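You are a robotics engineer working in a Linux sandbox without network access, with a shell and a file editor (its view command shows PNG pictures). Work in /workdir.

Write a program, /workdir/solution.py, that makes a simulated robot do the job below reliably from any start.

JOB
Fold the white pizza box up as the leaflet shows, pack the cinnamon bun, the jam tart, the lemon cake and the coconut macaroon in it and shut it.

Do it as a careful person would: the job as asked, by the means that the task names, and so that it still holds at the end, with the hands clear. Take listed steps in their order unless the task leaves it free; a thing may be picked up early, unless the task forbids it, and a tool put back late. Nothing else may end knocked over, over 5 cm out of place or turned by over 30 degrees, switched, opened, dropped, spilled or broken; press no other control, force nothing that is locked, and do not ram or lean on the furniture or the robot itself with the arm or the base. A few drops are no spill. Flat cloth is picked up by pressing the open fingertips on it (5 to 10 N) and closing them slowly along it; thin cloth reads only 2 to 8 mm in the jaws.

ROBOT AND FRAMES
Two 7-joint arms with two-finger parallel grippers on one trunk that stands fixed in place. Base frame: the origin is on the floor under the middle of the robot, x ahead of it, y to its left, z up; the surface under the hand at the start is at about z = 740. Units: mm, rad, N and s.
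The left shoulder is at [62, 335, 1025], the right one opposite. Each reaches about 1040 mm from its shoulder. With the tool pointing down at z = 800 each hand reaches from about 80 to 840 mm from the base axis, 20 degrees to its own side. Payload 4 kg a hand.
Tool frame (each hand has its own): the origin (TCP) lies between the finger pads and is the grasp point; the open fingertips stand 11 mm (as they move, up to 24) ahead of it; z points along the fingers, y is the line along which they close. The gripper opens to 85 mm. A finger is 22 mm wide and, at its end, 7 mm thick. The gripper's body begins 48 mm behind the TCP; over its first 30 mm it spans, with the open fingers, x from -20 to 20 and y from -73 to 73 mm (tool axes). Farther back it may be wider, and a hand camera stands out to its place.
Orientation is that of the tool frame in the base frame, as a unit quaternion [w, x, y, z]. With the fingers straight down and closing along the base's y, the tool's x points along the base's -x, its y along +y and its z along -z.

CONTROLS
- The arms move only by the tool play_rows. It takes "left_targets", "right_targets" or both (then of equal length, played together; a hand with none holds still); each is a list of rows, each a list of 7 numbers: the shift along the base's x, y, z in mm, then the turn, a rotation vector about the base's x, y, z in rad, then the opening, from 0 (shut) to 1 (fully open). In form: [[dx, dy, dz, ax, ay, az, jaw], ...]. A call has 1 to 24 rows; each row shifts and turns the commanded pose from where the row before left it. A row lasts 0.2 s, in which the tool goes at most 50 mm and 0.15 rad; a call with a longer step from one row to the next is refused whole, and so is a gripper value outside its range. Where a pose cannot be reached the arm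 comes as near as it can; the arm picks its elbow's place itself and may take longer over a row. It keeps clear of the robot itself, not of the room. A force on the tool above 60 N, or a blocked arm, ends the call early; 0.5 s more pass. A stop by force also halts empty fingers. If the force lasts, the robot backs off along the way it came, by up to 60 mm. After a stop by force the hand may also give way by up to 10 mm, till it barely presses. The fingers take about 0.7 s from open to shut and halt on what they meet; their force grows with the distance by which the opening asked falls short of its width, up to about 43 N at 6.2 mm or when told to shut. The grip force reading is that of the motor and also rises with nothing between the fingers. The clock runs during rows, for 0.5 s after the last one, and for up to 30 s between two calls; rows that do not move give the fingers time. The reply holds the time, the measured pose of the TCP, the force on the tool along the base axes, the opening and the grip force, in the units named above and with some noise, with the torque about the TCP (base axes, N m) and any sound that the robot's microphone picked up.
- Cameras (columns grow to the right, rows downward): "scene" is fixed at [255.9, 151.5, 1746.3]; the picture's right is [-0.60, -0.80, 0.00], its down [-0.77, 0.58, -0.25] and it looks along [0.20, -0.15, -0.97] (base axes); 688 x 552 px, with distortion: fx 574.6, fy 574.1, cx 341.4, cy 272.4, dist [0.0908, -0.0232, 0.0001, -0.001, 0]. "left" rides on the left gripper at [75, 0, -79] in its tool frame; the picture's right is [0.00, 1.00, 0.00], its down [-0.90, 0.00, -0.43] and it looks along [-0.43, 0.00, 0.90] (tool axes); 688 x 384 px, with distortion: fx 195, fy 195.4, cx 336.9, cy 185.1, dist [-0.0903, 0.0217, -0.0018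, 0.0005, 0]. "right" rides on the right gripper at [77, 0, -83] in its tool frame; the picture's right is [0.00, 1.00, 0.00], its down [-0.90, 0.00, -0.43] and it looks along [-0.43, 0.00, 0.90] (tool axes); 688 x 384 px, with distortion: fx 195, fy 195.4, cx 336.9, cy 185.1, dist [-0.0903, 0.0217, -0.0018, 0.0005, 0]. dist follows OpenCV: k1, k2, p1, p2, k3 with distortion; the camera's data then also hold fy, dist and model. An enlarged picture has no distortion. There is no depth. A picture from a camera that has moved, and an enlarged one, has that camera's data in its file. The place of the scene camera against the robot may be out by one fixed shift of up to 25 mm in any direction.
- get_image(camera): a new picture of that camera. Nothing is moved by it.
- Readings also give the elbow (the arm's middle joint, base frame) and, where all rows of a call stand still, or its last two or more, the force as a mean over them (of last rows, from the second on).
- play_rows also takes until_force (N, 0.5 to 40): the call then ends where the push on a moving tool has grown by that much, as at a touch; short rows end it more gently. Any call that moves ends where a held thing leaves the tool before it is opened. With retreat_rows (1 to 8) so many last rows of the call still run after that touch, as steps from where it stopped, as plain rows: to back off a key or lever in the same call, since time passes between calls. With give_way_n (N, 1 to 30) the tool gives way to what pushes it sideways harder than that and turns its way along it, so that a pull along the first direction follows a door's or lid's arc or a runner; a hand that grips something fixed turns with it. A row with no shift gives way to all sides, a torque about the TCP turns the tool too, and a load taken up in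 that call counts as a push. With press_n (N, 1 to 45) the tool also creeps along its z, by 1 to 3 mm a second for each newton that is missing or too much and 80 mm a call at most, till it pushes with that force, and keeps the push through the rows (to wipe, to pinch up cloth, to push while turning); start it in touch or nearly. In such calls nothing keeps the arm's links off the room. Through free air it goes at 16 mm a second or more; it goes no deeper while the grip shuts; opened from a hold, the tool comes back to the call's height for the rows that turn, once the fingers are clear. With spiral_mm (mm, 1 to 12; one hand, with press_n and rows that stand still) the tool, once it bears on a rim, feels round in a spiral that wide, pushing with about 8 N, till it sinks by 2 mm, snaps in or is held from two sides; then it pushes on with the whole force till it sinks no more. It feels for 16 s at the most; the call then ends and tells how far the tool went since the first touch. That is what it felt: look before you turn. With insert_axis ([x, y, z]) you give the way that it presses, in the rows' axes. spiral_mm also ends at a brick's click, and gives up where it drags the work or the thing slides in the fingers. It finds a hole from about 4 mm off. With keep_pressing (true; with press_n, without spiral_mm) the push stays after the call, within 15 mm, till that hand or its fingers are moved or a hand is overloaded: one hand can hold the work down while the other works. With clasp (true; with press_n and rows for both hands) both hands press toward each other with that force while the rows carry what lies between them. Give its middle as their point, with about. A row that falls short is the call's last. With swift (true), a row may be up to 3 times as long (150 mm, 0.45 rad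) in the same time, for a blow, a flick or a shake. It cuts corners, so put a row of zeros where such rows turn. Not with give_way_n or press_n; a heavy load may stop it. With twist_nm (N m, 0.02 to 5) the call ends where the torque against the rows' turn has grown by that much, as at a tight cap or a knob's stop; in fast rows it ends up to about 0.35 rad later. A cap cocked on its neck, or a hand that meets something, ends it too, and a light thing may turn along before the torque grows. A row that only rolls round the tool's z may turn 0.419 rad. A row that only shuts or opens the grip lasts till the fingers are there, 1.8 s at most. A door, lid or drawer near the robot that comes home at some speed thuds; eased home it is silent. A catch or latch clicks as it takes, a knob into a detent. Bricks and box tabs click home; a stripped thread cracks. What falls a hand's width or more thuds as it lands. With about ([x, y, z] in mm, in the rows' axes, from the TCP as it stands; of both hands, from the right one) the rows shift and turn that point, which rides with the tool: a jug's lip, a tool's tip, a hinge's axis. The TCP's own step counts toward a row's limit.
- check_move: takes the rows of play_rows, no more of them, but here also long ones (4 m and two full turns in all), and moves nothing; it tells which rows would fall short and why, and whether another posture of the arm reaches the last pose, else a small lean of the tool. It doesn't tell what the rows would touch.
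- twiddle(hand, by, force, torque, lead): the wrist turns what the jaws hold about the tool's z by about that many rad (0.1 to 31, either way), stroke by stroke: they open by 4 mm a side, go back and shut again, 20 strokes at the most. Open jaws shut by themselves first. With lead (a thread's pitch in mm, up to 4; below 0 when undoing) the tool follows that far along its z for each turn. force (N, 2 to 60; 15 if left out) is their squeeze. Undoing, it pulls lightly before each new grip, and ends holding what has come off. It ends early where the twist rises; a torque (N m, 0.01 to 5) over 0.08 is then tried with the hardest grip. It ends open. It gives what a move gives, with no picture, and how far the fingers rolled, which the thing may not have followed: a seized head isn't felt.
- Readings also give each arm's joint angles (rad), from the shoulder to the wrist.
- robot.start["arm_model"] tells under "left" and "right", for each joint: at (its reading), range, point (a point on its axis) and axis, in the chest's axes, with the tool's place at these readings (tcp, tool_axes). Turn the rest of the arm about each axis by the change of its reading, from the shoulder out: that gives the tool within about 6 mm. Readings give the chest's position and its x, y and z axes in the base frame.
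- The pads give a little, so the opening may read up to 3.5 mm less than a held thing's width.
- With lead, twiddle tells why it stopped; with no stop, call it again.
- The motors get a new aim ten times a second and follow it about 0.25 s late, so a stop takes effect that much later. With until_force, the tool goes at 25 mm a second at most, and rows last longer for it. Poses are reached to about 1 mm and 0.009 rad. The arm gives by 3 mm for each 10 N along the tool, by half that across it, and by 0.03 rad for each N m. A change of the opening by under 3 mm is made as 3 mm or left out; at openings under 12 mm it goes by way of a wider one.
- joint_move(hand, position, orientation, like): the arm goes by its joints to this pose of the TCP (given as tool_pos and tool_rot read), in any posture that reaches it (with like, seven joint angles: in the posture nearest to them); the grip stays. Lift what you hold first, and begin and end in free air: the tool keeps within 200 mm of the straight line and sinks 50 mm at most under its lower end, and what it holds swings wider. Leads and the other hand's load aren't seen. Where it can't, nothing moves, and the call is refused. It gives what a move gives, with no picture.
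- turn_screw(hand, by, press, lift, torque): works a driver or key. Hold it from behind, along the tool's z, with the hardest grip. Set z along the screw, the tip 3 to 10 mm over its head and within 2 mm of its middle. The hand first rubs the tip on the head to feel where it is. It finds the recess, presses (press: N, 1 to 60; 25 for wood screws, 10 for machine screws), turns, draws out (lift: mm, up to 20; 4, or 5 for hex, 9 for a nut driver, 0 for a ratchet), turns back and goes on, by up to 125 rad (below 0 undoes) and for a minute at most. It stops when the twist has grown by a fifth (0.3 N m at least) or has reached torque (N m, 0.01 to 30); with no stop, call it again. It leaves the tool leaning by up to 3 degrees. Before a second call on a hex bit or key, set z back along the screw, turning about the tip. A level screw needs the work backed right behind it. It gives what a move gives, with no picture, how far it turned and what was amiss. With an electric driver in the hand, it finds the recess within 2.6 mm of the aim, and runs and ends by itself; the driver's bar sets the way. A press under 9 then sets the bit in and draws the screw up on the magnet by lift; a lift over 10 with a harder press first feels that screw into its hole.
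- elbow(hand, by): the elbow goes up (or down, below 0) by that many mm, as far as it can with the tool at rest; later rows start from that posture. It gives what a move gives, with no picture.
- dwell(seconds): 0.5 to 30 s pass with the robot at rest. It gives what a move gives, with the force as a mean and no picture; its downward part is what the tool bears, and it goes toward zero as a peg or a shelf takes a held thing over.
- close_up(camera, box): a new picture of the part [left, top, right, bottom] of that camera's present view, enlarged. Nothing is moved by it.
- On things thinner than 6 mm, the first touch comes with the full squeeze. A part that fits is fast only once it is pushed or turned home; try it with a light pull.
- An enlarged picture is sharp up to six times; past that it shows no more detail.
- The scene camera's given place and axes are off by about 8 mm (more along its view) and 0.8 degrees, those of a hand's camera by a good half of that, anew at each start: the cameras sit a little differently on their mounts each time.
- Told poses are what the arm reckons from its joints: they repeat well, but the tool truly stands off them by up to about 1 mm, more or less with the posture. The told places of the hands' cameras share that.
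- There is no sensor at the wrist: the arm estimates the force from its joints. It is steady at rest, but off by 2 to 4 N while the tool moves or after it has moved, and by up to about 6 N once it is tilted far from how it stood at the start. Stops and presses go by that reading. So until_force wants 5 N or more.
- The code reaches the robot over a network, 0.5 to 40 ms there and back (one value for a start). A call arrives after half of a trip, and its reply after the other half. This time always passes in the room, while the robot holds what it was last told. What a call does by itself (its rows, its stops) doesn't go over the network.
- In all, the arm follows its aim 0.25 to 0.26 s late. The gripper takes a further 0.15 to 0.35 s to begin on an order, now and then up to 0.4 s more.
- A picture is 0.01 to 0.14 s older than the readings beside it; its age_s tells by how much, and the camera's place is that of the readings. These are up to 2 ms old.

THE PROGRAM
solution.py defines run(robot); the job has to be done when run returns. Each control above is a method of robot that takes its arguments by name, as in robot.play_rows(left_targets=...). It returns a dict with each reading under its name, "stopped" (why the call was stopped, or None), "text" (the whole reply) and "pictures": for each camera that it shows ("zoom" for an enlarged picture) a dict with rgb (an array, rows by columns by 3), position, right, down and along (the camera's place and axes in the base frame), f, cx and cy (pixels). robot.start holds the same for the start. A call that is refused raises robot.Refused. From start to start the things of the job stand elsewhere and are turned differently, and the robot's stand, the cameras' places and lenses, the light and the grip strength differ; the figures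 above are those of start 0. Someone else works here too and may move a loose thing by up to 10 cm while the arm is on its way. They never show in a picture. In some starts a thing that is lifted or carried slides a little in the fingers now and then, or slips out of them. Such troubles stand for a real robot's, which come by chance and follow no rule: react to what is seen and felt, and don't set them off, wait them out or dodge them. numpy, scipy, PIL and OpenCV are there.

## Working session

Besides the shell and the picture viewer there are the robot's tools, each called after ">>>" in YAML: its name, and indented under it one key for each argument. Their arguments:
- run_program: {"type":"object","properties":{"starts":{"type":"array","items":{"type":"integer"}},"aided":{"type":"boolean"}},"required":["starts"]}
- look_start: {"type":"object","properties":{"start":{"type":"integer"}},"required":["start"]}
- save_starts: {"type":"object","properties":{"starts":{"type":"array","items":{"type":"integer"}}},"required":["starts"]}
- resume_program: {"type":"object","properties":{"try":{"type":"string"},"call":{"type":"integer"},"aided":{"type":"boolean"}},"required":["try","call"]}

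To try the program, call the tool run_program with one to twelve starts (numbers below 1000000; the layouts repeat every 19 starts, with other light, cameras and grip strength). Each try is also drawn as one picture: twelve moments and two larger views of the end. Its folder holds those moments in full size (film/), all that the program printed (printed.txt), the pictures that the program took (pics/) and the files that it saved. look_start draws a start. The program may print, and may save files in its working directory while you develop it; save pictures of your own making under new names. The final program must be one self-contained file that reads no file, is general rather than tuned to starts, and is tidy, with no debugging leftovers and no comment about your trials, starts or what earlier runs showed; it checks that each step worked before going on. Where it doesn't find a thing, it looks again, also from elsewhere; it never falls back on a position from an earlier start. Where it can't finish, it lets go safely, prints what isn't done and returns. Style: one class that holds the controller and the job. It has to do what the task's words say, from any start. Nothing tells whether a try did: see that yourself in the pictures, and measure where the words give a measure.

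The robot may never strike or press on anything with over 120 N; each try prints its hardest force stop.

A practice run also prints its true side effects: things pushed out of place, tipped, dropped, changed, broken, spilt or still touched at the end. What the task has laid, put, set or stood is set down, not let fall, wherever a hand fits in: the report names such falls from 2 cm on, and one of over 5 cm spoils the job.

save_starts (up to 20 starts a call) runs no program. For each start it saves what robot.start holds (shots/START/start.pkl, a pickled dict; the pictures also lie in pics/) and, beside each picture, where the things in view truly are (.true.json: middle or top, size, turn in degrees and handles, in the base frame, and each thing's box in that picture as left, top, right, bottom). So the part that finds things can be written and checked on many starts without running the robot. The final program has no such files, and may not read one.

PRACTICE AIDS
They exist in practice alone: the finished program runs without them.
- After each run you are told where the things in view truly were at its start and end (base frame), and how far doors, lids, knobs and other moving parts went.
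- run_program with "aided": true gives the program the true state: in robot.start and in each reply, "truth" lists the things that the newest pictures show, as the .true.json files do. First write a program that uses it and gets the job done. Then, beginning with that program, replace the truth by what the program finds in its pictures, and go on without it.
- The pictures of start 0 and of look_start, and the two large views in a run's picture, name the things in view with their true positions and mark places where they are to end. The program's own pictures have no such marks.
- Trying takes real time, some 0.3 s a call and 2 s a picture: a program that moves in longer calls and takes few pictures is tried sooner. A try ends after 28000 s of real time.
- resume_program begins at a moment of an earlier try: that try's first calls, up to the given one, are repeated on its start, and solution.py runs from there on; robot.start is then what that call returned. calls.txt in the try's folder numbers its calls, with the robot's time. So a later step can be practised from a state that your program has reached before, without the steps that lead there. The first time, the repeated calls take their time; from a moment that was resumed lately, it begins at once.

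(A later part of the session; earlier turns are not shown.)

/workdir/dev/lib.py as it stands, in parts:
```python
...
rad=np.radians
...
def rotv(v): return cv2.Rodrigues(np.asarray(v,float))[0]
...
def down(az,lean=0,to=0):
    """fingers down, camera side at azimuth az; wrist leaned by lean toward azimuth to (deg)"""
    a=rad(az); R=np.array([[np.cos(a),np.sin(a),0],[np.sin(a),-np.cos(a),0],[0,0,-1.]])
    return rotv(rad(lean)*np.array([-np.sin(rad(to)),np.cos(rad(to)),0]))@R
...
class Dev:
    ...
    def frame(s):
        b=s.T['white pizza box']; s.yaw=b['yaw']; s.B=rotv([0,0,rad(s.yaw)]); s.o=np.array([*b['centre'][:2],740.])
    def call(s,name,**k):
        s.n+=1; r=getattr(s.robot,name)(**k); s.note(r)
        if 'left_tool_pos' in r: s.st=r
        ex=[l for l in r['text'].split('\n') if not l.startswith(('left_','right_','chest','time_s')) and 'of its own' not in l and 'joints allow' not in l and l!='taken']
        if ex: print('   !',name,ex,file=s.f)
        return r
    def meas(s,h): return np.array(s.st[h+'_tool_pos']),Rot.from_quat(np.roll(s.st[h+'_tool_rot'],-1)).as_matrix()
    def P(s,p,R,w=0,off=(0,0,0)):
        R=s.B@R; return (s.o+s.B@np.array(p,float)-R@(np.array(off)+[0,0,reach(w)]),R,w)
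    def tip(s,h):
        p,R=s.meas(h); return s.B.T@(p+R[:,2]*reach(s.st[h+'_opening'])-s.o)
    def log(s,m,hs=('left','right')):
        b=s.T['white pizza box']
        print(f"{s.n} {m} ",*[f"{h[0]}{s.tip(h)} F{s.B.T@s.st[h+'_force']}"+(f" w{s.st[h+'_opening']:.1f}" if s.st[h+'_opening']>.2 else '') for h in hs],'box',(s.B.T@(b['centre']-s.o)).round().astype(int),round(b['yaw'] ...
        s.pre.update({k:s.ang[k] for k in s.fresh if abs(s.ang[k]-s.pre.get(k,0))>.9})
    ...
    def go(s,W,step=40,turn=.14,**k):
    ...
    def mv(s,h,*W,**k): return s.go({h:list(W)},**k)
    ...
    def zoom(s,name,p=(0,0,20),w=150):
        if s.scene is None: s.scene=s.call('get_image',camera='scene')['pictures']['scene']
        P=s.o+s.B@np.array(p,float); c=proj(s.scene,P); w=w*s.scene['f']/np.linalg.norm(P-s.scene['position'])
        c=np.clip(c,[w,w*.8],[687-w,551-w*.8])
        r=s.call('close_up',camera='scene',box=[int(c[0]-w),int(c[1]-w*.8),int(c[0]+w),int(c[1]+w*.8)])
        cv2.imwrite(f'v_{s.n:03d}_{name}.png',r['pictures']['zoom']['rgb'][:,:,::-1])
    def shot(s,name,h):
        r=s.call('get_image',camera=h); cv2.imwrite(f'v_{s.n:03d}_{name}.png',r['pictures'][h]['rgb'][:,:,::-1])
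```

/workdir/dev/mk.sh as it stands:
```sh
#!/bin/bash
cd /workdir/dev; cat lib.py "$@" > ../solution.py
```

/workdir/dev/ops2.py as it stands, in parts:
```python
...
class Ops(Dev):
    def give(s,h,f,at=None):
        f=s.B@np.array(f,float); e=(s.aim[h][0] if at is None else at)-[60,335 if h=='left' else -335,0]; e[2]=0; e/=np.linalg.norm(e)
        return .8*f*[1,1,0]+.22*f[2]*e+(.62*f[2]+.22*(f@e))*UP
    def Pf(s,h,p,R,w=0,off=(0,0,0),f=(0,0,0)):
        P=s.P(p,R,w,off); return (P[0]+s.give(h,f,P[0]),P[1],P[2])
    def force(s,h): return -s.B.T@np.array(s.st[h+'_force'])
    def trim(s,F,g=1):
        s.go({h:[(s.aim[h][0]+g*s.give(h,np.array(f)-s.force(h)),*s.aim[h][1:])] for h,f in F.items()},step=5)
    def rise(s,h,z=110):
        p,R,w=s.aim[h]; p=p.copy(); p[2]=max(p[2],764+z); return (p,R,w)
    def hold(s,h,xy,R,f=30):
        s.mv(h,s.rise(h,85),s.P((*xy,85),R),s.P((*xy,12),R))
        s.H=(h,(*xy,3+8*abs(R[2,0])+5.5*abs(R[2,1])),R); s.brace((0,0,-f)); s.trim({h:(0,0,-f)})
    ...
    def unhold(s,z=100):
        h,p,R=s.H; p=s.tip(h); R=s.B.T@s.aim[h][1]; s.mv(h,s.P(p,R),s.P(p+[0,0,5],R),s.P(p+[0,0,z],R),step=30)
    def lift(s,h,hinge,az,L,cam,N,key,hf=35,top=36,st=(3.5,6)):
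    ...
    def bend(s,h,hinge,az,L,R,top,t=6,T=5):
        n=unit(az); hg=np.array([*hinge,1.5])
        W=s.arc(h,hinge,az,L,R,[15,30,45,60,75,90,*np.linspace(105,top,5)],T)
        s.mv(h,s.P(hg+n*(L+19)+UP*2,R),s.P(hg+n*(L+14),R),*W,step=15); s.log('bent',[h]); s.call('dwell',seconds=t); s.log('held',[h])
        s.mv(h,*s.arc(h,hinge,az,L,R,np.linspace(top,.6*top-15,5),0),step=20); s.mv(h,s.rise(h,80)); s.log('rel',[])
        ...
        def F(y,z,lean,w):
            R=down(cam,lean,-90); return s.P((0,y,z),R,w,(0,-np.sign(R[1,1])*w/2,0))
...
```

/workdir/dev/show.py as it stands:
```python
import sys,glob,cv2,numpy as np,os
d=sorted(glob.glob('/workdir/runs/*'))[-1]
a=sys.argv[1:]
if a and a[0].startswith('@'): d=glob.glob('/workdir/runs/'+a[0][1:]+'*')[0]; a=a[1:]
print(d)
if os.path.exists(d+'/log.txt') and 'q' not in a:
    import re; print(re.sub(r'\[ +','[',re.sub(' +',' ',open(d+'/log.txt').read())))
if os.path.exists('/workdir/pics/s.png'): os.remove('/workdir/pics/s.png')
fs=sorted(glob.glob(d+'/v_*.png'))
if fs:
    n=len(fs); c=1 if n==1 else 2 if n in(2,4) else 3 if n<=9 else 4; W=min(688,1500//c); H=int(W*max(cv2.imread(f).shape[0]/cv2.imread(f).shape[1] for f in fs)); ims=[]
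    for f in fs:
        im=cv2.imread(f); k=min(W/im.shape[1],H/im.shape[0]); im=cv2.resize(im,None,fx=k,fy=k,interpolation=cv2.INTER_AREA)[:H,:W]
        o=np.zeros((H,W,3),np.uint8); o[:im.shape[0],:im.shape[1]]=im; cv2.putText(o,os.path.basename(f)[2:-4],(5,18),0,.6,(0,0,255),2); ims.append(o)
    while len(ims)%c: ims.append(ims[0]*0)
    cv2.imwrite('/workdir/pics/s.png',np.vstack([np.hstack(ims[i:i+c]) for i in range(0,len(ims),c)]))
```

>>> resume_program:
  try: "021_start12"
  call: 104
  aided: true

```text
start 12: the program ran to its end; ended at 222 s after 9 calls; force stops 0; side effects: cake box is still touched; picture: runs/022_start12/film.png
truly, at the start (base frame, mm): white pizza box middle [518.0, -2.0, 741.0], turned -166.0 degrees; cinnamon bun middle [597.0, 335.0, 759.0], turned -111.0 degrees; white pizza box inside top [518.0, -4.0, 743.0], turned -166.0 degrees; jam tart middle [567.0, 257.0, 759.0], turned -31.0 degrees; lemon cake middle [675.0, 305.0, 760.0], turned 49.0 degrees; coconut macaroon middle [645.0, 227.0, 761.0], turned 129.0 degrees; small cake board middle [621.0, 281.0, 744.0], turned 69.0 degrees; white pizza box right side middle [420.0, -28.0, 741.0], turned to -0.0 degrees (shut 90.0, open 0.0); white pizza box right back ear middle [446.0, -130.0, 741.0], turned to 0.0 degrees (shut 90.0, open 0.0); white pizza box right front ear middle [393.0, 77.0, 741.0], turned to -0.0 degrees (shut 90.0, open 0.0); white pizza box back wall middle [544.0, -105.0, 741.0], turned to -0.0 degrees (shut 90.0, open 0.0); white pizza box front wall middle [491.0, 100.0, 741.0], turned to -0.0 degrees (shut 90.0, open 0.0); white pizza box right lid wing middle [482.0, -229.0, 741.0], turned to 0.0 degrees (shut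 90.0, open 0.0); white pizza box wall top middle [484.0, 127.0, 741.0], turned to -0.0 degrees (shut 90.0, open 0.0); white pizza box inner wall middle [478.0, 154.0, 741.0], turned to 0.0 degrees (shut 90.0, open 0.0); white pizza box left front ear middle [589.0, 127.0, 741.0], turned to -0.0 degrees (shut 90.0, open 0.0)
truly, at the end (base frame, mm): white pizza box middle [523.0, 5.0, 741.0], turned -162.0 degrees; cinnamon bun middle [597.0, 335.0, 759.0], turned -111.0 degrees; white pizza box inside top [523.0, 4.0, 743.0], turned -162.0 degrees; jam tart middle [567.0, 257.0, 759.0], turned -31.0 degrees; lemon cake middle [675.0, 305.0, 760.0], turned 49.0 degrees; coconut macaroon middle [645.0, 227.0, 761.0], turned 129.0 degrees; white pizza box inner wall middle [495.0, 90.0, 796.0], turned to 71.0 degrees (shut 90.0, open 0.0); white pizza box right back ear middle [496.0, -88.0, 770.0], turned to 84.3 degrees (shut 90.0, open 0.0); white pizza box left back ear middle [599.0, -57.0, 770.0], turned to 79.8 degrees (shut 90.0, open 0.0); white pizza box back wall middle [555.0, -96.0, 741.0], turned to 0.0 degrees (shut 90.0, open 0.0); white pizza box right side middle [446.0, -19.0, 766.0], turned to 80.1 degrees (shut 90.0, open 0.0); white pizza box left side middle [599.0, 30.0, 766.0], turned to 81.0 degrees (shut 90.0, open 0.0); white pizza box wall top middle [488.0, 112.0, 784.0], turned to 34.7 degrees (shut 90.0, open 0.0); white pizza box front wall middle [493.0, 97.0, 761.0], turned to 52.5 degrees (shut 90.0, open 0.0); white pizza box right front ear middle [447.0, 69.0, 771.0], turned to 80.0 degrees (shut 90.0, open 0.0); white pizza box left front ear middle [547.0, 100.0, 770.0], turned to 80.6 degrees (shut 90.0, open 0.0)
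truly, parts that move: white pizza box right side turns from 90 (shut) to 0 (open) degrees: -0 at the start, -0 to 88 on the way, 80.1 at the end; white pizza box right back ear turns from 90 (shut) to 0 (open) degrees: 0 at the start, 0 to 84.3 on the way, 84.3 at the end; white pizza box right front ear turns from 90 (shut) to 0 (open) degrees: -0 at the start, -0 to 96.6 on the way, 80 at the end; white pizza box back wall turns from 90 (shut) to 0 (open) degrees: -0 at the start, -0 to -0 on the way, 0 at the end; white pizza box front wall turns from 90 (shut) to 0 (open) degrees: -0 at the start, -0 to 91.9 on the way, 52.5 at the end; white pizza box right lid wing turns from 90 (shut) to 0 (open) degrees: 0 at the start, 0 to 0 on the way, 0 at the end; white pizza box wall top turns from 90 (shut) to 0 (open) degrees: -0 at the start, -0 to 64.2 on the way, 34.7 at the end; white pizza box inner wall turns from 90 (shut) to 0 (open) degrees: 0 at the start, 0 to 121.4 on the way, 71 at the end
```

```bash
cd /workdir; python3 dev/show.py
```

```text
/workdir/runs/022_start12
105 pinch l[-0.1 -78.4 15.1] F[0.3 2.2 -2.5] w9.2 box [-1 0 1] 0 0 RS88 LS88 RFE90 LFE90 RBE84 LBE80 FW91 WT58 IW121
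106 push l[-0.1 -78.4 15. ] F[1.2 0.5 9.1] w9.2 box [-1 0 1] 0 0 
107 push l[-0.1 -78.4 14.9] F[1.1 0.3 19. ] w9.2 box [-1 0 1] 0 0 WT60 IW120
108 push l[-0.1 -78.4 14.7] F[2.1 0.7 28.6] w9.2 box [-1 0 1] 0 0 
109 push l[-0.3 -78.6 10.4] F[0.3 1. 32. ] w9.2 box [-1 0 1] 0 0 WT61 IW118
110 dwell l[-0.3 -78.7 10. ] F[0.6 1. 31.9] w9.2 box [-1 0 1] 0 0 WT64 IW116
111 open l[-0.8 -78.7 10.5] F[-0.6 -0.5 -1.5] w24.4 box [-1 0 1] 0 0 FW90 WT56 IW113
112 open l[-0.7 -59.7 100.7] F[0.2 -2. -2.9] w60.5 box [-1 0 1] 0 0 RS80 LS81 RFE80 LFE81 FW52 WT35 IW71
```

View /workdir/pics/s.png

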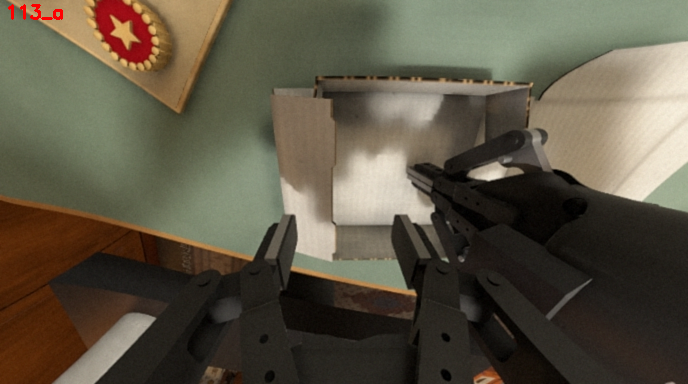

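```bash
cd /workdir/dev; cat > e1.py <<'E'
RES=('021',104)
def run(robot):
    s=Ops(robot); A,B='left','right'; h=A; R=down(180)
    s.mv(h,s.P((-45,-78.4,13),R,22),*[s.P((-45,-78.4,13),R,12)]*4,step=10); s.log('cage',[h])
    s.unhold(70); Rb=down(90,35,90)
    s.mv(B,s.P((45,-20,75),Rb),s.P((45,-84,70),Rb),step=15); s.log('above')
    for f in(5,15,25,35,45):
        s.mv(B,s.Pf(B,(45,-84,58),Rb,f=(0,0,-f)),step=3); s.log('push')
    s.call('dwell',seconds=3); s.log('dwell',[]); s.shot('a',h); s.shot('a',B)
    s.mv(h,*[s.P((-45,-78.4,13),R,24)]*4); s.log('open',[h])
    s.mv(B,s.P((45,-84,60),Rb),s.P((45,-84,70),Rb),s.P((45,20,90),Rb),step=15); s.log('off',[])
    p=s.tip(h); s.mv(h,*[s.P(p,R,60)]*4,s.P(p+[20,20,90],R,60)); s.log('open',[h]); s.shot('a',h)
E
./mk.sh ops2.py e1.py
```

```text
(no output)
```

>>> resume_program:
  try: "021_start12"
  call: 104
  aided: true

```text
start 12: the program ran to its end; ended at 231 s after 15 calls; force stops 0; side effects: none; picture: runs/023_start12/film.png
truly, at the start (base frame, mm): white pizza box middle [518.0, -2.0, 741.0], turned -166.0 degrees; cinnamon bun middle [597.0, 335.0, 759.0], turned -111.0 degrees; white pizza box inside top [518.0, -4.0, 743.0], turned -166.0 degrees; jam tart middle [567.0, 257.0, 759.0], turned -31.0 degrees; lemon cake middle [675.0, 305.0, 760.0], turned 49.0 degrees; coconut macaroon middle [645.0, 227.0, 761.0], turned 129.0 degrees; small cake board middle [621.0, 281.0, 744.0], turned 69.0 degrees; white pizza box right side middle [420.0, -28.0, 741.0], turned to -0.0 degrees (shut 90.0, open 0.0); white pizza box right back ear middle [446.0, -130.0, 741.0], turned to 0.0 degrees (shut 90.0, open 0.0); white pizza box right front ear middle [393.0,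 77.0, 741.0], turned to -0.0 degrees (shut 90.0, open 0.0); white pizza box back wall middle [544.0, -105.0, 741.0], turned to -0.0 degrees (shut 90.0, open 0.0); white pizza box front wall middle [491.0, 100.0, 741.0], turned to -0.0 degrees (shut 90.0, open 0.0); white pizza box right lid wing middle [482.0, -229.0, 741.0], turned to 0.0 degrees (shut 90.0, open 0.0); white pizza box wall top middle [484.0, 127.0, 741.0], turned to -0.0 degrees (shut 90.0, open 0.0); white pizza box inner wall middle [478.0, 154.0, 741.0], turned to 0.0 degrees (shut 90.0, open 0.0); white pizza box left front ear middle [589.0, 127.0, 741.0], turned to -0.0 degrees (shut 90.0, open 0.0)
truly, at the end (base frame, mm): white pizza box middle [508.0, -1.0, 742.0], turned -171.0 degrees; cinnamon bun middle [597.0, 335.0, 759.0], turned -111.0 degrees; white pizza box inside top [509.0, -2.0, 743.0], turned -171.0 degrees; jam tart middle [567.0, 257.0, 759.0], turned -31.0 degrees; lemon cake middle [675.0, 305.0, 760.0], turned 49.0 degrees; coconut macaroon middle [645.0, 227.0, 761.0], turned 129.0 degrees; white pizza box inner wall middle [494.0, 86.0, 795.0], turned to 69.6 degrees (shut 90.0, open 0.0); white pizza box wall top middle [490.0, 109.0, 784.0], turned to 38.8 degrees (shut 90.0, open 0.0); white pizza box right back ear middle [469.0, -91.0, 770.0], turned to 80.0 degrees (shut 90.0, open 0.0); white pizza box left front ear middle [546.0, 89.0, 770.0], turned to 80.7 degrees (shut 90.0, open 0.0); white pizza box right side middle [429.0, -14.0, 766.0], turned to 80.7 degrees (shut 90.0, open 0.0); white pizza box front wall middle [493.0, 94.0, 761.0], turned to 52.7 degrees (shut 90.0, open 0.0); white pizza box left back ear middle [575.0, -74.0, 770.0], turned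 to 79.6 degrees (shut 90.0, open 0.0); white pizza box right front ear middle [444.0, 73.0, 770.0], turned to 80.5 degrees (shut 90.0, open 0.0); white pizza box left side middle [588.0, 12.0, 766.0], turned to 81.0 degrees (shut 90.0, open 0.0); white pizza box back wall middle [526.0, -106.0, 742.0], turned to -0.0 degrees (shut 90.0, open 0.0)
truly, parts that move: white pizza box right side turns from 90 (shut) to 0 (open) degrees: -0 at the start, -0 to 88.3 on the way, 80.7 at the end; white pizza box right back ear turns from 90 (shut) to 0 (open) degrees: 0 at the start, 0 to 84.3 on the way, 80 at the end; white pizza box right front ear turns from 90 (shut) to 0 (open) degrees: -0 at the start, -0 to 89.6 on the way, 80.5 at the end; white pizza box back wall turns from 90 (shut) to 0 (open) degrees: -0 at the start, -0.3 to 0.1 on the way, -0 at the end; white pizza box front wall turns from 90 (shut) to 0 (open) degrees: -0 at the start, -0 to 90.5 on the way, 52.7 at the end; white pizza box right lid wing turns from 90 (shut) to 0 (open) degrees: 0 at the start, 0 to 0 on the way, 0 at the end; white pizza box wall top turns from 90 (shut) to 0 (open) degrees: -0 at the start, -0 to 70.3 on the way, 38.8 at the end; white pizza box inner wall turns from 90 (shut) to 0 (open) degrees: 0 at the start, 0 to 121.9 on the way, 69.6 at the end
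```

```bash
cd /workdir; python3 dev/show.py
```

```text
/workdir/runs/023_start12
105 cage l[-43.8 -76.9 12.6] F[0.9 1.3 -0.6] w12.4 box [-1 0 1] 0 0 RS88 LS88 LFE90 RBE84 LBE80 FW90 WT52 IW122
107 above l[-45.5 -79.2 12.9] F[0.2 -1.5 1.2] w12.9 r[45.2 -84.7 68.5] F[-1.1 2.6 -0.9] box [-3 -2 2] 0 0 WT53 IW121
108 push l[-45.6 -79.4 12.5] F[-0.4 -2. 1. ] w12.4 r[44.5 -83.9 58.7] F[-0.1 1.8 8.5] box [-3 -2 2] 0 0 
109 push l[-45.5 -79.6 12.5] F[-0.8 -2.9 1.1] w12.0 r[44.4 -83. 57.5] F[0.1 2.2 17.2] box [-3 -2 2] 0 0 WT60 IW116
110 push l[-45.5 -79.7 12.6] F[-1.1 -3.6 1.2] w12.0 r[44.2 -82.2 56. ] F[0. 3.4 26.5] box [-3 -2 2] 0 0 FW90 WT70 IW106
111 push l[-45.5 -79.7 12.6] F[-1.1 -3.7 1.1] w12.0 r[44.3 -81. 55.2] F[-0.6 4.5 34. ] box [-3 -2 2] 0 0 
112 push l[-45.4 -79.7 12.7] F[-1.2 -3.7 1.1] w12.0 r[44.4 -80. 54.3] F[-0.5 5.8 44.6] box [-3 -2 2] 0 0 
113 dwell box [-3 -2 2] 0 0 
116 open l[-45.3 -79.2 13.4] F[-1.3 -1.9 -0.3] w24.4 box [10 -14 2] -9 0 RFE90 RBE80 WT58 IW105
117 off box [10 -14 2] -9 0 
118 open l[-25.9 -60.4 104.4] F[0.6 -0.4 -1.4] w60.5 box [15 1 2] -9 0 RS81 LS81 RFE80 LFE81 FW53 WT39 IW70
```

View /workdir/pics/s.png

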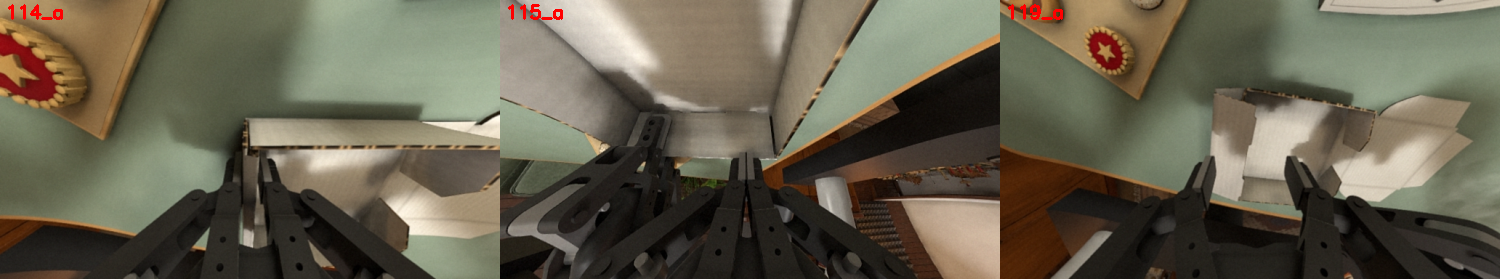

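```bash
cd /workdir/dev; cat > e1.py <<'E'
RES=('021',104)
def run(robot):
    s=Ops(robot); A,B='left','right'; h=A; R=down(180)
    s.mv(h,s.P((-45,-78.4,13),R,22),*[s.P((-45,-78.4,13),R,8)]*4,step=10); s.log('cage',[h])
    s.unhold(70); Rb=down(90,35,90)
    s.mv(B,s.P((45,-20,75),Rb),s.P((45,-84,70),Rb),step=15); s.log('above')
    for f in(15,25,35,45):
        s.mv(B,s.Pf(B,(45,-84,58),Rb,f=(0,0,-f)),step=3); s.log(f'push {s.st[h+"_finger_force"]}')
    s.call('dwell',seconds=3); s.log('dwell',[])
    s.mv(h,*[s.P((-45,-78.4,13),R,0)]*4); s.log('shut',[h]); s.shot('a',h); s.shot('a',B)
    s.mv(h,*[s.P((-45,-78.4,13),R,16)]*4); s.log('open',[h])
    s.mv(B,s.P((45,-84,60),Rb),s.P((45,-84,70),Rb),s.P((45,20,90),Rb),step=15); s.log('off',[])
    p=s.tip(h); s.mv(h,*[s.P(p,R,60)]*4,s.P(p+[20,20,90],R,60)); s.log('open',[h]); s.shot('a',h)
E
./mk.sh ops2.py e1.py
```

```text
(no output)
```

>>> resume_program:
  try: "021_start12"
  call: 104
  aided: true

```text
start 12: the program ran to its end; ended at 232 s after 15 calls; force stops 0; side effects: none; picture: runs/024_start12/film.png
truly, at the start (base frame, mm): white pizza box middle [518.0, -2.0, 741.0], turned -166.0 degrees; cinnamon bun middle [597.0, 335.0, 759.0], turned -111.0 degrees; white pizza box inside top [518.0, -4.0, 743.0], turned -166.0 degrees; jam tart middle [567.0, 257.0, 759.0], turned -31.0 degrees; lemon cake middle [675.0, 305.0, 760.0], turned 49.0 degrees; coconut macaroon middle [645.0, 227.0, 761.0], turned 129.0 degrees; small cake board middle [621.0, 281.0, 744.0], turned 69.0 degrees; white pizza box right side middle [420.0, -28.0, 741.0], turned to -0.0 degrees (shut 90.0, open 0.0); white pizza box right back ear middle [446.0, -130.0, 741.0], turned to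 0.0 degrees (shut 90.0, open 0.0); white pizza box right front ear middle [393.0, 77.0, 741.0], turned to -0.0 degrees (shut 90.0, open 0.0); white pizza box back wall middle [544.0, -105.0, 741.0], turned to -0.0 degrees (shut 90.0, open 0.0); white pizza box front wall middle [491.0, 100.0, 741.0], turned to -0.0 degrees (shut 90.0, open 0.0); white pizza box right lid wing middle [482.0, -229.0, 741.0], turned to 0.0 degrees (shut 90.0, open 0.0); white pizza box wall top middle [484.0, 127.0, 741.0], turned to -0.0 degrees (shut 90.0, open 0.0); white pizza box inner wall middle [478.0, 154.0, 741.0], turned to 0.0 degrees (shut 90.0, open 0.0); white pizza box left front ear middle [589.0, 127.0, 741.0], turned to -0.0 degrees (shut 90.0, open 0.0)
truly, at the end (base frame, mm): white pizza box middle [520.0, 9.0, 742.0], turned -163.0 degrees; cinnamon bun middle [597.0, 335.0, 759.0], turned -111.0 degrees; white pizza box inside top [521.0, 8.0, 743.0], turned -163.0 degrees; jam tart middle [567.0, 257.0, 759.0], turned -31.0 degrees; lemon cake middle [675.0, 305.0, 760.0], turned 49.0 degrees; coconut macaroon middle [645.0, 227.0, 761.0], turned 129.0 degrees; white pizza box wall top middle [497.0, 84.0, 790.0], turned to 95.0 degrees (shut 90.0, open 0.0); white pizza box right back ear middle [497.0, -83.0, 766.0], turned to 84.3 degrees (shut 90.0, open 0.0); white pizza box right side middle [447.0, -13.0, 766.0], turned to 89.8 degrees (shut 90.0, open 0.0); white pizza box inner wall middle [498.0, 81.0, 766.0], turned to 85.4 degrees (shut 90.0, open 0.0); white pizza box front wall middle [496.0, 87.0, 766.0], turned to 89.5 degrees (shut 90.0, open 0.0); white pizza box right front ear middle [452.0, 70.0, 766.0], turned to 89.6 degrees (shut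 90.0, open 0.0); white pizza box left side middle [594.0, 32.0, 766.0], turned to 89.8 degrees (shut 90.0, open 0.0); white pizza box left back ear middle [592.0, -56.0, 766.0], turned to 79.8 degrees (shut 90.0, open 0.0); white pizza box back wall middle [552.0, -92.0, 742.0], turned to -0.1 degrees (shut 90.0, open 0.0); white pizza box lid middle [581.0, -189.0, 741.0], turned to 0.1 degrees (shut 90.0, open 0.0)
truly, parts that move: white pizza box right side turns from 90 (shut) to 0 (open) degrees: -0 at the start, -0 to 89.8 on the way, 89.8 at the end; white pizza box right back ear turns from 90 (shut) to 0 (open) degrees: 0 at the start, 0 to 84.3 on the way, 84.3 at the end; white pizza box right front ear turns from 90 (shut) to 0 (open) degrees: -0 at the start, -0 to 89.6 on the way, 89.6 at the end; white pizza box back wall turns from 90 (shut) to 0 (open) degrees: -0 at the start, -0.3 to 0.1 on the way, -0.1 at the end; white pizza box front wall turns from 90 (shut) to 0 (open) degrees: -0 at the start, -0 to 90.5 on the way, 89.5 at the end; white pizza box right lid wing turns from 90 (shut) to 0 (open) degrees: 0 at the start, 0 to 0 on the way, 0 at the end; white pizza box wall top turns from 90 (shut) to 0 (open) degrees: -0 at the start, -0 to 95.2 on the way, 95 at the end; white pizza box inner wall turns from 90 (shut) to 0 (open) degrees: 0 at the start, 0 to 120.4 on the way, 85.4 at the end
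```

```bash
cd /workdir; python3 dev/show.py
```

```text
/workdir/runs/024_start12
105 cage l[-43.9 -78.6 12.5] F[2.2 0.6 -1.9] w9.7 box [-1 -1 1] 0 0 RS88 LS88 LFE90 RBE84 LBE80 FW90 WT59 IW120
107 above l[-45.4 -79.2 13.1] F[-1.1 -2.7 -1.6] w9.2 r[45. -84.5 68.4] F[-0.3 1. -0.4] box [-3 -1 2] 0 0 WT60 IW120
108 push 4.1 l[-45.6 -79.3 12.4] F[-2.6 -3.6 -1.6] w9.2 r[45.3 -82.5 58.2] F[0.2 1.3 19.8] box [-3 -1 2] 0 0 WT61 IW118
 ! play_rows ['heard: click, click']
109 push 5.0 l[-45.5 -79.3 12.3] F[-2.7 -4.4 -1.6] w9.7 r[45.3 -81.5 55.6] F[-0.4 2.3 27. ] box [-3 -1 2] 0 0 FW90 WT82 IW98
110 push 4.7 l[-45.5 -79.3 12.3] F[-3. -4.5 -1.6] w9.7 r[45.3 -80.9 54.5] F[0.4 3.2 36.1] box [-3 -1 2] 0 0 RS89 LS89 WT86 IW94
111 push 4.9 l[-45.5 -79.3 12.3] F[-3. -4.6 -1.6] w9.7 r[45.3 -80.1 53. ] F[-0.2 4.3 44.5] box [-3 -1 2] 0 0 WT95 IW86
112 dwell box [-3 -1 2] 0 0 
113 shut l[-45.5 -79.5 12.4] F[-2.2 -4. -1.6] w9.7 box [-3 -1 2] 0 0 
116 open l[-44.8 -79.6 13.3] F[-0.4 -2.4 -1.4] w16.3 box [-3 -1 2] 0 0 RFE90
117 off box [1 -4 2] -1 0 
118 open l[-25.2 -60.2 103.5] F[-1.3 0.9 -1. ] w60.5 box [1 -4 2] -1 0 
```

```bash
cd /workdir/dev; cat > e1.py <<'E'
RES=('024',118)
def run(robot):
    s=Ops(robot); A,B='left','right'; h=A; R=down(180); s.frame()
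    s.mv(B,s.P((0,260,120),down(90)))
    s.mv(h,s.P((0,-78.4,70),R,40),s.P((0,-78.4,25),R,40),*[s.P((0,-78.4,25),R,5)]*4)
    s.mv(h,s.P((-20,-78.4,25),down(180-20),5),step=8,turn=.05); s.log('moved',[h]); s.frame()
    s.mv(h,*[(*s.aim[h][:2],30)]*3); s.mv(h,s.rise(h,85)); s.frame()
    s.hold(A,(0,168),down(-90,16,-90)); s.log('hold')
    for sx,k in((1,'RW'),(-1,'LW')):
        s.lift(B,(sx*72.1,200),90-90*sx,41.5,90,18,k,hf=38,top=42); s.frame()
        s.bend(B,(sx*72.1,235),90-90*sx,41.5,down(90,12,90),158); s.frame()
    s.lift(B,(0,283.4),90,41.6,180,18,'FL',hf=38,top=42); s.frame()
    s.zoom('w',(0,200,0))
E
./mk.sh ops2.py e1.py
```

```text
(no output)
```

>>> resume_program:
  try: "024_start12"
  call: 118
  aided: true

```text
start 12: the program ran to its end; ended at 311 s after 43 calls; force stops 0; side effects: cake box lid is still touched; picture: runs/025_start12/film.png
truly, at the start (base frame, mm): white pizza box middle [518.0, -2.0, 741.0], turned -166.0 degrees; cinnamon bun middle [597.0, 335.0, 759.0], turned -111.0 degrees; white pizza box inside top [518.0, -4.0, 743.0], turned -166.0 degrees; jam tart middle [567.0, 257.0, 759.0], turned -31.0 degrees; lemon cake middle [675.0, 305.0, 760.0], turned 49.0 degrees; coconut macaroon middle [645.0, 227.0, 761.0], turned 129.0 degrees; small cake board middle [621.0, 281.0, 744.0], turned 69.0 degrees; white pizza box right side middle [420.0, -28.0, 741.0], turned to -0.0 degrees (shut 90.0, open 0.0); white pizza box right back ear middle [446.0, -130.0, 741.0], turned to 0.0 degrees (shut 90.0, open 0.0); white pizza box right front ear middle [393.0, 77.0, 741.0], turned to -0.0 degrees (shut 90.0, open 0.0); white pizza box back wall middle [544.0, -105.0, 741.0], turned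 to -0.0 degrees (shut 90.0, open 0.0); white pizza box front wall middle [491.0, 100.0, 741.0], turned to -0.0 degrees (shut 90.0, open 0.0); white pizza box right lid wing middle [482.0, -229.0, 741.0], turned to 0.0 degrees (shut 90.0, open 0.0); white pizza box wall top middle [484.0, 127.0, 741.0], turned to -0.0 degrees (shut 90.0, open 0.0); white pizza box inner wall middle [478.0, 154.0, 741.0], turned to 0.0 degrees (shut 90.0, open 0.0); white pizza box left front ear middle [589.0, 127.0, 741.0], turned to -0.0 degrees (shut 90.0, open 0.0)
truly, at the end (base frame, mm): white pizza box middle [513.0, 16.0, 742.0], turned 173.0 degrees; white pizza box inside top [512.0, 14.0, 743.0], turned 173.0 degrees; jam tart middle [567.0, 257.0, 759.0], turned -31.0 degrees; lemon cake middle [675.0, 305.0, 760.0], turned 49.0 degrees; coconut macaroon middle [645.0, 227.0, 761.0], turned 129.0 degrees; white pizza box lid middle [487.0, -190.0, 741.0], turned to 0.1 degrees (shut 90.0, open 0.0); white pizza box lid flap middle [475.0, -284.0, 750.0], turned to 23.6 degrees (shut 90.0, open 0.0); white pizza box back wall middle [499.0, -90.0, 741.0], turned to -0.1 degrees (shut 90.0, open 0.0); white pizza box left back ear middle [551.0, -73.0, 766.0], turned to 79.7 degrees (shut 90.0, open 0.0); white pizza box left lid wing middle [576.0, -204.0, 744.0], turned to 8.8 degrees (shut 90.0, open 0.0); white pizza box right back ear middle [454.0, -58.0, 766.0], turned to 84.2 degrees (shut 90.0, open 0.0); white pizza box right lid wing middle [396.0, -182.0, 742.0], turned to 0.4 degrees (shut 90.0, open 0.0); white pizza box left side middle [589.0, 6.0, 766.0], turned to 89.8 degrees (shut 90.0, open 0.0); white pizza box right side middle [437.0, 25.0, 766.0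], turned to 89.8 degrees (shut 90.0, open 0.0); white pizza box inner wall middle [522.0, 90.0, 766.0], turned to 85.9 degrees (shut 90.0, open 0.0); white pizza box wall top middle [523.0, 94.0, 790.0], turned to 93.2 degrees (shut 90.0, open 0.0)
truly, parts that move: white pizza box right side turns from 90 (shut) to 0 (open) degrees: -0 at the start, -0 to 89.8 on the way, 89.8 at the end; white pizza box right back ear turns from 90 (shut) to 0 (open) degrees: 0 at the start, 0 to 84.3 on the way, 84.2 at the end; white pizza box right front ear turns from 90 (shut) to 0 (open) degrees: -0 at the start, -0 to -0 on the way, -0 at the end; white pizza box back wall turns from 90 (shut) to 0 (open) degrees: -0 at the start, -0.3 to 0.1 on the way, -0.1 at the end; white pizza box front wall turns from 90 (shut) to 0 (open) degrees: -0 at the start, -0 to 90.5 on the way, 89.4 at the end; white pizza box right lid wing turns from 90 (shut) to 0 (open) degrees: 0 at the start, 0 to 1.1 on the way, 0.4 at the end; white pizza box wall top turns from 90 (shut) to 0 (open) degrees: -0 at the start, -0 to 95.2 on the way, 93.2 at the end; white pizza box inner wall turns from 90 (shut) to 0 (open) degrees: 0 at the start, 0 to 120.4 on the way, 85.9 at the end
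```

```bash
cd /workdir; python3 dev/show.py
```

```text
/workdir/runs/025_start12
121 moved l[-19.9 -79. 24.9] F[1.6 -0.5 -1.3] w9.7 box [7 -5 2] 340 0 RS90 LS90 LFE90 RBE84 LBE80 FW90 WT95 IW86
126 hold l[2. 166.4 5.5] F[-0.9 0.2 27.8] r[-96. 246.1 118.1] F[1.4 0.1 -1. ] box [0 0 2] 0 0 WT93
 ! play_rows ['stops so far: 1', 'stopped in row 1 (left hand): the arm was blocked; the commanded pose is now the measured one']
130 push l[0.9 166. 6.1] F[0.9 -2.4 -0.2] r[115.4 201. 0.2] F[0.8 -0.8 0.5] box [0 0 2] 1 0 
 | 0/0 r37.8 N1 T-0.5
 ! play_rows ['stops so far: 1']
131 rel box [0 0 2] 1 0 
 ! play_rows ['stops so far: 1']
132 bent r[47.5 234.8 13.8] F[-0.3 0.9 2.4] box [0 0 2] 0 0 
 ! dwell ['stops so far: 1']
133 held r[47.2 235. 14.3] F[-0.5 0.8 2.4] box [0 0 2] 0 0 
 ! play_rows ['stops so far: 1']
 ! play_rows ['stops so far: 1']
135 rel box [0 0 2] 0 0 
 ! play_rows ['stops so far: 1']
 ! play_rows ['stops so far: 1']
 ! play_rows ['stops so far: 1']
 ! play_rows ['stops so far: 1']
139 push l[-4.9 166.8 5.7] F[9.5 -0.9 34. ] r[-104.5 200.3 0.2] F[-16.9 -1.5 2.1] box [4 -2 2] -2 0 
 ! play_rows ['stops so far: 1']
 ! play_rows ['stops so far: 1']
 ! play_rows ['stops so far: 1']
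 ! play_rows ['stops so far: 1']
 | 0/0 r26.9 N17 T-2.0 | 6/4 r26.9 N18 T2.1 | 14/10 r26.9 N18 T5.0 | 27/18 r27.3 N16 T8.1 | 42/29 r29.1 N15 T8.3
 ! play_rows ['stops so far: 1']
144 rel box [4 -2 2] -3 0 LW9
 ! play_rows ['stops so far: 1']
145 bent r[-42.8 234.9 13.6] F[-0.7 -1.9 1.4] box [-4 -1 2] -2 0 
 ! dwell ['stops so far: 1']
146 held r[-43.1 235.2 13.5] F[-0.8 -1.8 0.8] box [-4 -1 2] -2 0 
 ! play_rows ['stops so far: 1']
 ! play_rows ['stops so far: 1']
148 rel box [-4 -1 2] -2 0 
 ! play_rows ['stops so far: 1']
 ! play_rows ['stops so far: 1']
 ! play_rows ['stops so far: 1']
 ! play_rows ['stops so far: 1']
152 push l[-17.2 167.4 5.4] F[-0.7 -8. 37.1] r[1.2 328.7 -0. ] F[-0.3 19. 4.3] box [0 -1 2] 0 0 
 ! play_rows ['stops so far: 1']
 ! play_rows ['stops so far: 1']
 ! play_rows ['stops so far: 1']
 ! play_rows ['stops so far: 1']
 ! play_rows ['stops so far: 1']
 ! play_rows ['stops so far: 1']
 ! play_rows ['stops so far: 1']
 | -0/-0 r39.8 N19 T-4.3 | 2/2 r40.0 N17 T1.1 | 7/7 r39.5 N17 T2.4 | 12/12 r39.7 N16 T4.4 | 20/19 r39.2 N16 T5.0 | 29/29 r39.1 N17 T4.6 | 41/41 r39.1 N18 T3.5 | 55/54 r39.3 N18 T3.7
 ! play_rows ['stops so far: 1']
160 rel box [-1 -1 2] 0 0 FL24
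```

View /workdir/pics/s.png

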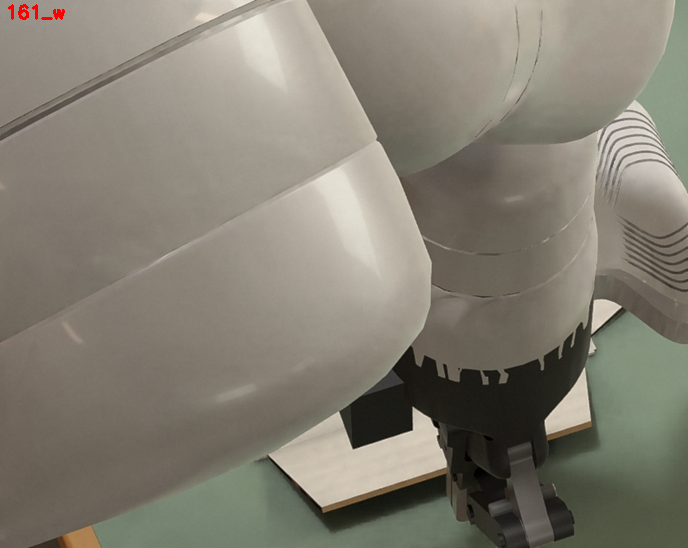

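```bash
cd /workdir; python3 - <<'E'
import pickle,numpy as np
np.set_printoptions(precision=1,suppress=True)
h=pickle.load(open('runs/025_start12/hist.pkl','rb'))
for k in (125,126,127,128,129,130,138,139,151,152):
    if k in h: print(k,h[k]['aim']['left'][0],h[k]['aim']['right'][0])
h=pickle.load(open('runs/024_start12/hist.pkl','rb'))
for k in (107,108,111): print(k,h[k]['aim']['right'][0])
E
sed -n 126,131p runs/025_start12/calls.txt
```

```text
125 [ 499.1 -144.2  749.9] [ 596.  -239.6  884.2]
126 [ 496.3 -140.3  744.9] [ 596.  -239.6  884.2]
127 [ 496.3 -140.3  744.9] [ 376.6 -181.2  772.2]
128 [ 496.3 -140.3  744.9] [ 390.4 -182.3  763.8]
129 [ 488.4 -138.6  737.3] [ 398.6 -180.6  769.4]
130 [ 501.7 -146.4  769.2] [ 387.1 -182.6  764.4]
138 [ 511.9 -142.6  754.8] [ 604.4 -192.3  759.8]
139 [ 510.5 -137.9  743. ] [ 598.5 -192.2  759.9]
151 [ 500.  -143.7  741.4] [ 472.1 -300.5  765. ]
152 [ 496.6 -142.4  738.9] [ 471.1 -299.8  763.1]
107 [457.5  57.8 829.8]
108 [455.2  55.5 808.5]
111 [450.5  50.8 789.9]
126 248.1 s play_rows
127 251.2 s play_rows
128 253.3 s play_rows
129 254.4 s play_rows
130 255.7 s play_rows
131 256.8 s play_rows
```

```bash
cd /workdir/dev; python3 - <<'E'
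t=open('lib.py').read()
t=t.replace("'chest','time_s')","'chest','time_s','stops so far')")
t=t.replace("s.yaw=b['yaw']; s.B=","""s.yaw=b['yaw']
        if 'LID' in s.fresh and s.ang['BW']<10:
            d=np.array(s.T['white pizza box lid']['centre'])-b['centre']; s.yaw+=np.clip((np.degrees(np.arctan2(d[1],d[0]))-90-s.yaw+180)%360-180,-.5,.5)
        s.B=""")
t=t.replace("round(b['yaw']-s.yaw)","round((b['yaw']-s.yaw+180)%360-180)")
open('lib.py','w').write(t)
t=open('ops2.py').read()
t=t.replace("        s.go({h:[(s.aim[h][0]+g*s.give(h,np.array(f)-s.force(h)),*s.aim[h][1:])] for h,f in F.items()},step=5)","""        W={}
        for h,f in F.items():
            m=s.meas(h)[0]; d=s.aim[h][0]+g*s.give(h,np.array(f)-s.force(h))-m; W[h]=[(m+d*min(1,32/np.linalg.norm(d)),*s.aim[h][1:])]
        s.go(W,step=5)""")
open('ops2.py','w').write(t)
E
cat > e1.py <<'E'
RES=('025',126)
def run(robot):
    s=Ops(robot); A,B='left','right'; s.frame()
    for sx,k in((1,'RW'),(-1,'LW')):
        s.lift(B,(sx*72.1,200),90-90*sx,41.5,90,17,k,hf=32,top=42); s.frame()
        s.bend(B,(sx*72.1,235),90-90*sx,41.5,down(90,12,90),160); s.frame()
    s.lift(B,(0,283.4),90,41.6,180,17,'FL',hf=32,top=42); s.frame()
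    s.bend(B,(0,283.4),90,41.6,down(180,15,90),168); s.frame()
    s.unhold(); s.hold(A,(0,-20),down(-90,25,-90),20); s.frame()
    def G(a,z=18,w=0):
        M=rotv([rad(a),0,0]); return s.P(np.array([0,81.6,1.5])+M@[0,201.8-z*.15,z],down(180,8+a*.6,-90),w)
    s.mv(B,G(0,70,40),G(0,70,40),G(0,18,40),*[G(0)]*4); s.log('pinch')
    s.mv(B,*[G(a) for a in range(5,56,5)],step=20); s.log('up'); s.call('dwell',seconds=3)
    s.mv(B,*[G(a) for a in range(55,29,-5)],*[G(30,18,40)]*3,G(30,70,40),step=20); s.log('rel'); s.shot('a',B)
E
./mk.sh ops2.py e1.py
```

```text
(no output)
```

>>> resume_program:
  try: "025_start12"
  call: 126
  aided: true

```text
start 12: the program ran to its end; ended at 348 s after 56 calls; force stops 0; side effects: cake box is still touched; picture: runs/026_start12/film.png
truly, at the start (base frame, mm): white pizza box middle [518.0, -2.0, 741.0], turned -166.0 degrees; cinnamon bun middle [597.0, 335.0, 759.0], turned -111.0 degrees; white pizza box inside top [518.0, -4.0, 743.0], turned -166.0 degrees; jam tart middle [567.0, 257.0, 759.0], turned -31.0 degrees; lemon cake middle [675.0, 305.0, 760.0], turned 49.0 degrees; coconut macaroon middle [645.0, 227.0, 761.0], turned 129.0 degrees; small cake board middle [621.0, 281.0, 744.0], turned 69.0 degrees; white pizza box right side middle [420.0, -28.0, 741.0], turned to -0.0 degrees (shut 90.0, open 0.0); white pizza box right back ear middle [446.0, -130.0, 741.0], turned to 0.0 degrees (shut 90.0, open 0.0); white pizza box right front ear middle [393.0, 77.0, 741.0], turned to -0.0 degrees (shut 90.0, open 0.0); white pizza box back wall middle [544.0, -105.0, 741.0], turned to -0.0 degrees (shut 90.0, open 0.0); white pizza box front wall middle [491.0, 100.0, 741.0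], turned to -0.0 degrees (shut 90.0, open 0.0); white pizza box right lid wing middle [482.0, -229.0, 741.0], turned to 0.0 degrees (shut 90.0, open 0.0); white pizza box wall top middle [484.0, 127.0, 741.0], turned to -0.0 degrees (shut 90.0, open 0.0); white pizza box inner wall middle [478.0, 154.0, 741.0], turned to 0.0 degrees (shut 90.0, open 0.0); white pizza box left front ear middle [589.0, 127.0, 741.0], turned to -0.0 degrees (shut 90.0, open 0.0)
truly, at the end (base frame, mm): white pizza box middle [511.0, 14.0, 741.0], turned 176.0 degrees; white pizza box inside top [511.0, 12.0, 743.0], turned 176.0 degrees; jam tart middle [567.0, 257.0, 759.0], turned -31.0 degrees; coconut macaroon middle [645.0, 227.0, 761.0], turned 129.0 degrees; white pizza box inner wall middle [516.0, 88.0, 766.0], turned to 87.3 degrees (shut 90.0, open 0.0); white pizza box front wall middle [516.0, 95.0, 766.0], turned to 89.4 degrees (shut 90.0, open 0.0); white pizza box wall top middle [516.0, 92.0, 790.0], turned to 91.9 degrees (shut 90.0, open 0.0); white pizza box right front ear middle [469.0, 95.0, 766.0], turned to 89.6 degrees (shut 90.0, open 0.0); white pizza box left front ear middle [563.0, 89.0, 766.0], turned to 89.6 degrees (shut 90.0, open 0.0); white pizza box right side middle [435.0, 18.0, 766.0], turned to 89.8 degrees (shut 90.0, open 0.0); white pizza box left side middle [588.0, 9.0, 766.0], turned to 89.3 degrees (shut 90.0, open 0.0); white pizza box lid flap middle [494.0, -252.0, 823.0], turned to 84.4 degrees (shut 90.0, open 0.0); white pizza box right back ear middle [457.0, -64.0, 766.0], turned to 84.3 degrees (shut 90.0, open 0.0); white pizza box left back ear middle [555.0, -72.0, 766.0], turned to 79.9 degrees (shut 90.0, open 0.0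); white pizza box back wall middle [504.0, -92.0, 744.0], turned to 5.6 degrees (shut 90.0, open 0.0); white pizza box left lid wing middle [568.0, -188.0, 794.0], turned to 96.9 degrees (shut 90.0, open 0.0)
truly, parts that move: white pizza box right side turns from 90 (shut) to 0 (open) degrees: -0 at the start, -0 to 89.8 on the way, 89.8 at the end; white pizza box right back ear turns from 90 (shut) to 0 (open) degrees: 0 at the start, 0 to 84.3 on the way, 84.3 at the end; white pizza box right front ear turns from 90 (shut) to 0 (open) degrees: -0 at the start, -0 to 89.6 on the way, 89.6 at the end; white pizza box back wall turns from 90 (shut) to 0 (open) degrees: -0 at the start, -0.1 to 5.6 on the way, 5.6 at the end; white pizza box front wall turns from 90 (shut) to 0 (open) degrees: -0 at the start, -0 to 89.5 on the way, 89.4 at the end; white pizza box right lid wing turns from 90 (shut) to 0 (open) degrees: 0 at the start, 0 to 164.8 on the way, 97.2 at the end; white pizza box wall top turns from 90 (shut) to 0 (open) degrees: -0 at the start, -0 to 95 on the way, 91.9 at the end; white pizza box inner wall turns from 90 (shut) to 0 (open) degrees: 0 at the start, 0 to 87.3 on the way, 87.3 at the end
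```

```bash
cd /workdir; python3 dev/show.py
```

```text
/workdir/runs/026_start12
130 push l[1.5 166.2 5.6] F[-7.3 -0.1 31.6] r[116.1 199.8 0.5] F[16.6 -0.2 3.2] box [0 0 2] 0 0 RS90 LS90 RBE84 LBE80 IW86
 | 1/1 r38.5 N17 T-3.0 | 5/5 r38.6 N17 T1.4 | 10/10 r38.6 N17 T4.2 | 15/15 r38.4 N15 T5.2 | 25/24 r38.7 N16 T6.3 | 37/36 r38.5 N17 T6.3 | 52/50 r38.7 N16 T5.7
137 rel box [0 0 2] 0 0 RW21
138 bent r[48.3 234.8 12.5] F[3.3 -1.2 5.9] box [0 0 2] 0 0 RW164
139 held r[47.6 234.9 12.2] F[3. -1.6 5.4] box [0 0 2] 0 0 RW165
141 rel box [0 0 2] 0 0 RW97
145 push l[2.3 166.2 5.6] F[7.7 -1.1 31.9] r[-117.3 199.9 0.1] F[-17.3 0.4 2.4] box [0 0 2] 0 0 
 | 0/0 r39.7 N17 T-2.4 | 2/2 r39.6 N17 T0.8 | 7/7 r39.6 N16 T2.4 | 12/12 r39.6 N15 T4.4 | 18/18 r39.3 N17 T6.0 | 28/28 r39.2 N16 T6.7 | 39/38 r39.6 N15 T7.7 | 50/49 r39.5 N14 T7.2
153 rel box [0 0 2] 0 0 LW20
154 bent r[-46.4 234.9 12.8] F[-3.7 0.3 4.6] box [0 0 2] 0 0 LW164
155 held r[-45.8 235. 12.4] F[-3.6 0.2 4.7] box [0 0 2] 0 0 
157 rel box [0 0 2] 0 0 LW97
161 push l[2. 165.9 5.3] F[0.4 -7.8 32. ] r[0. 329.4 -0.2] F[-0.6 16.4 2.2] box [0 0 2] 0 0 
 | -0/0 r40.5 N16 T-2.3 | 4/4 r40.5 N17 T1.0 | 9/10 r40.3 N17 T3.5 | 14/14 r40.2 N16 T3.6 | 19/19 r40.4 N17 T4.1 | 31/31 r40.3 N15 T4.3 | 42/42 r40.0 N14 T2.7 | 54/54 r40.1 N15 T3.5
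169 rel box [0 0 2] 0 0 FL24
170 bent r[0.6 245.6 8.1] F[-0.4 4.7 7.2] box [0 0 2] 0 0 FL172
171 held r[0.7 245.5 8.1] F[-0.2 4.7 7.1] box [0 0 2] 0 0 
173 rel box [0 0 2] 0 0 FL102
178 pinch l[0.8 -19.8 7. ] F[-0.2 0.5 19.9] r[-0.3 282.3 17.9] F[-1.4 0.5 2.2] w3.2 box [0 0 1] 0 0 RFE90 LFE90 FW89 WT93 FL98
179 up l[0.9 -19.7 7. ] F[-0.2 0.6 19.9] r[-0.1 180.9 171.3] F[-1.4 1.6 -3.4] w3.2 box [0 0 1] -1 0 WT92 IW87 LID44 FL66
181 rel l[0.8 -19.7 7. ] F[-0.6 0.6 19.7] r[-0.6 211.5 156.4] F[2. 1.1 -2.3] w40.0 box [0 0 1] -1 0 FL84
```

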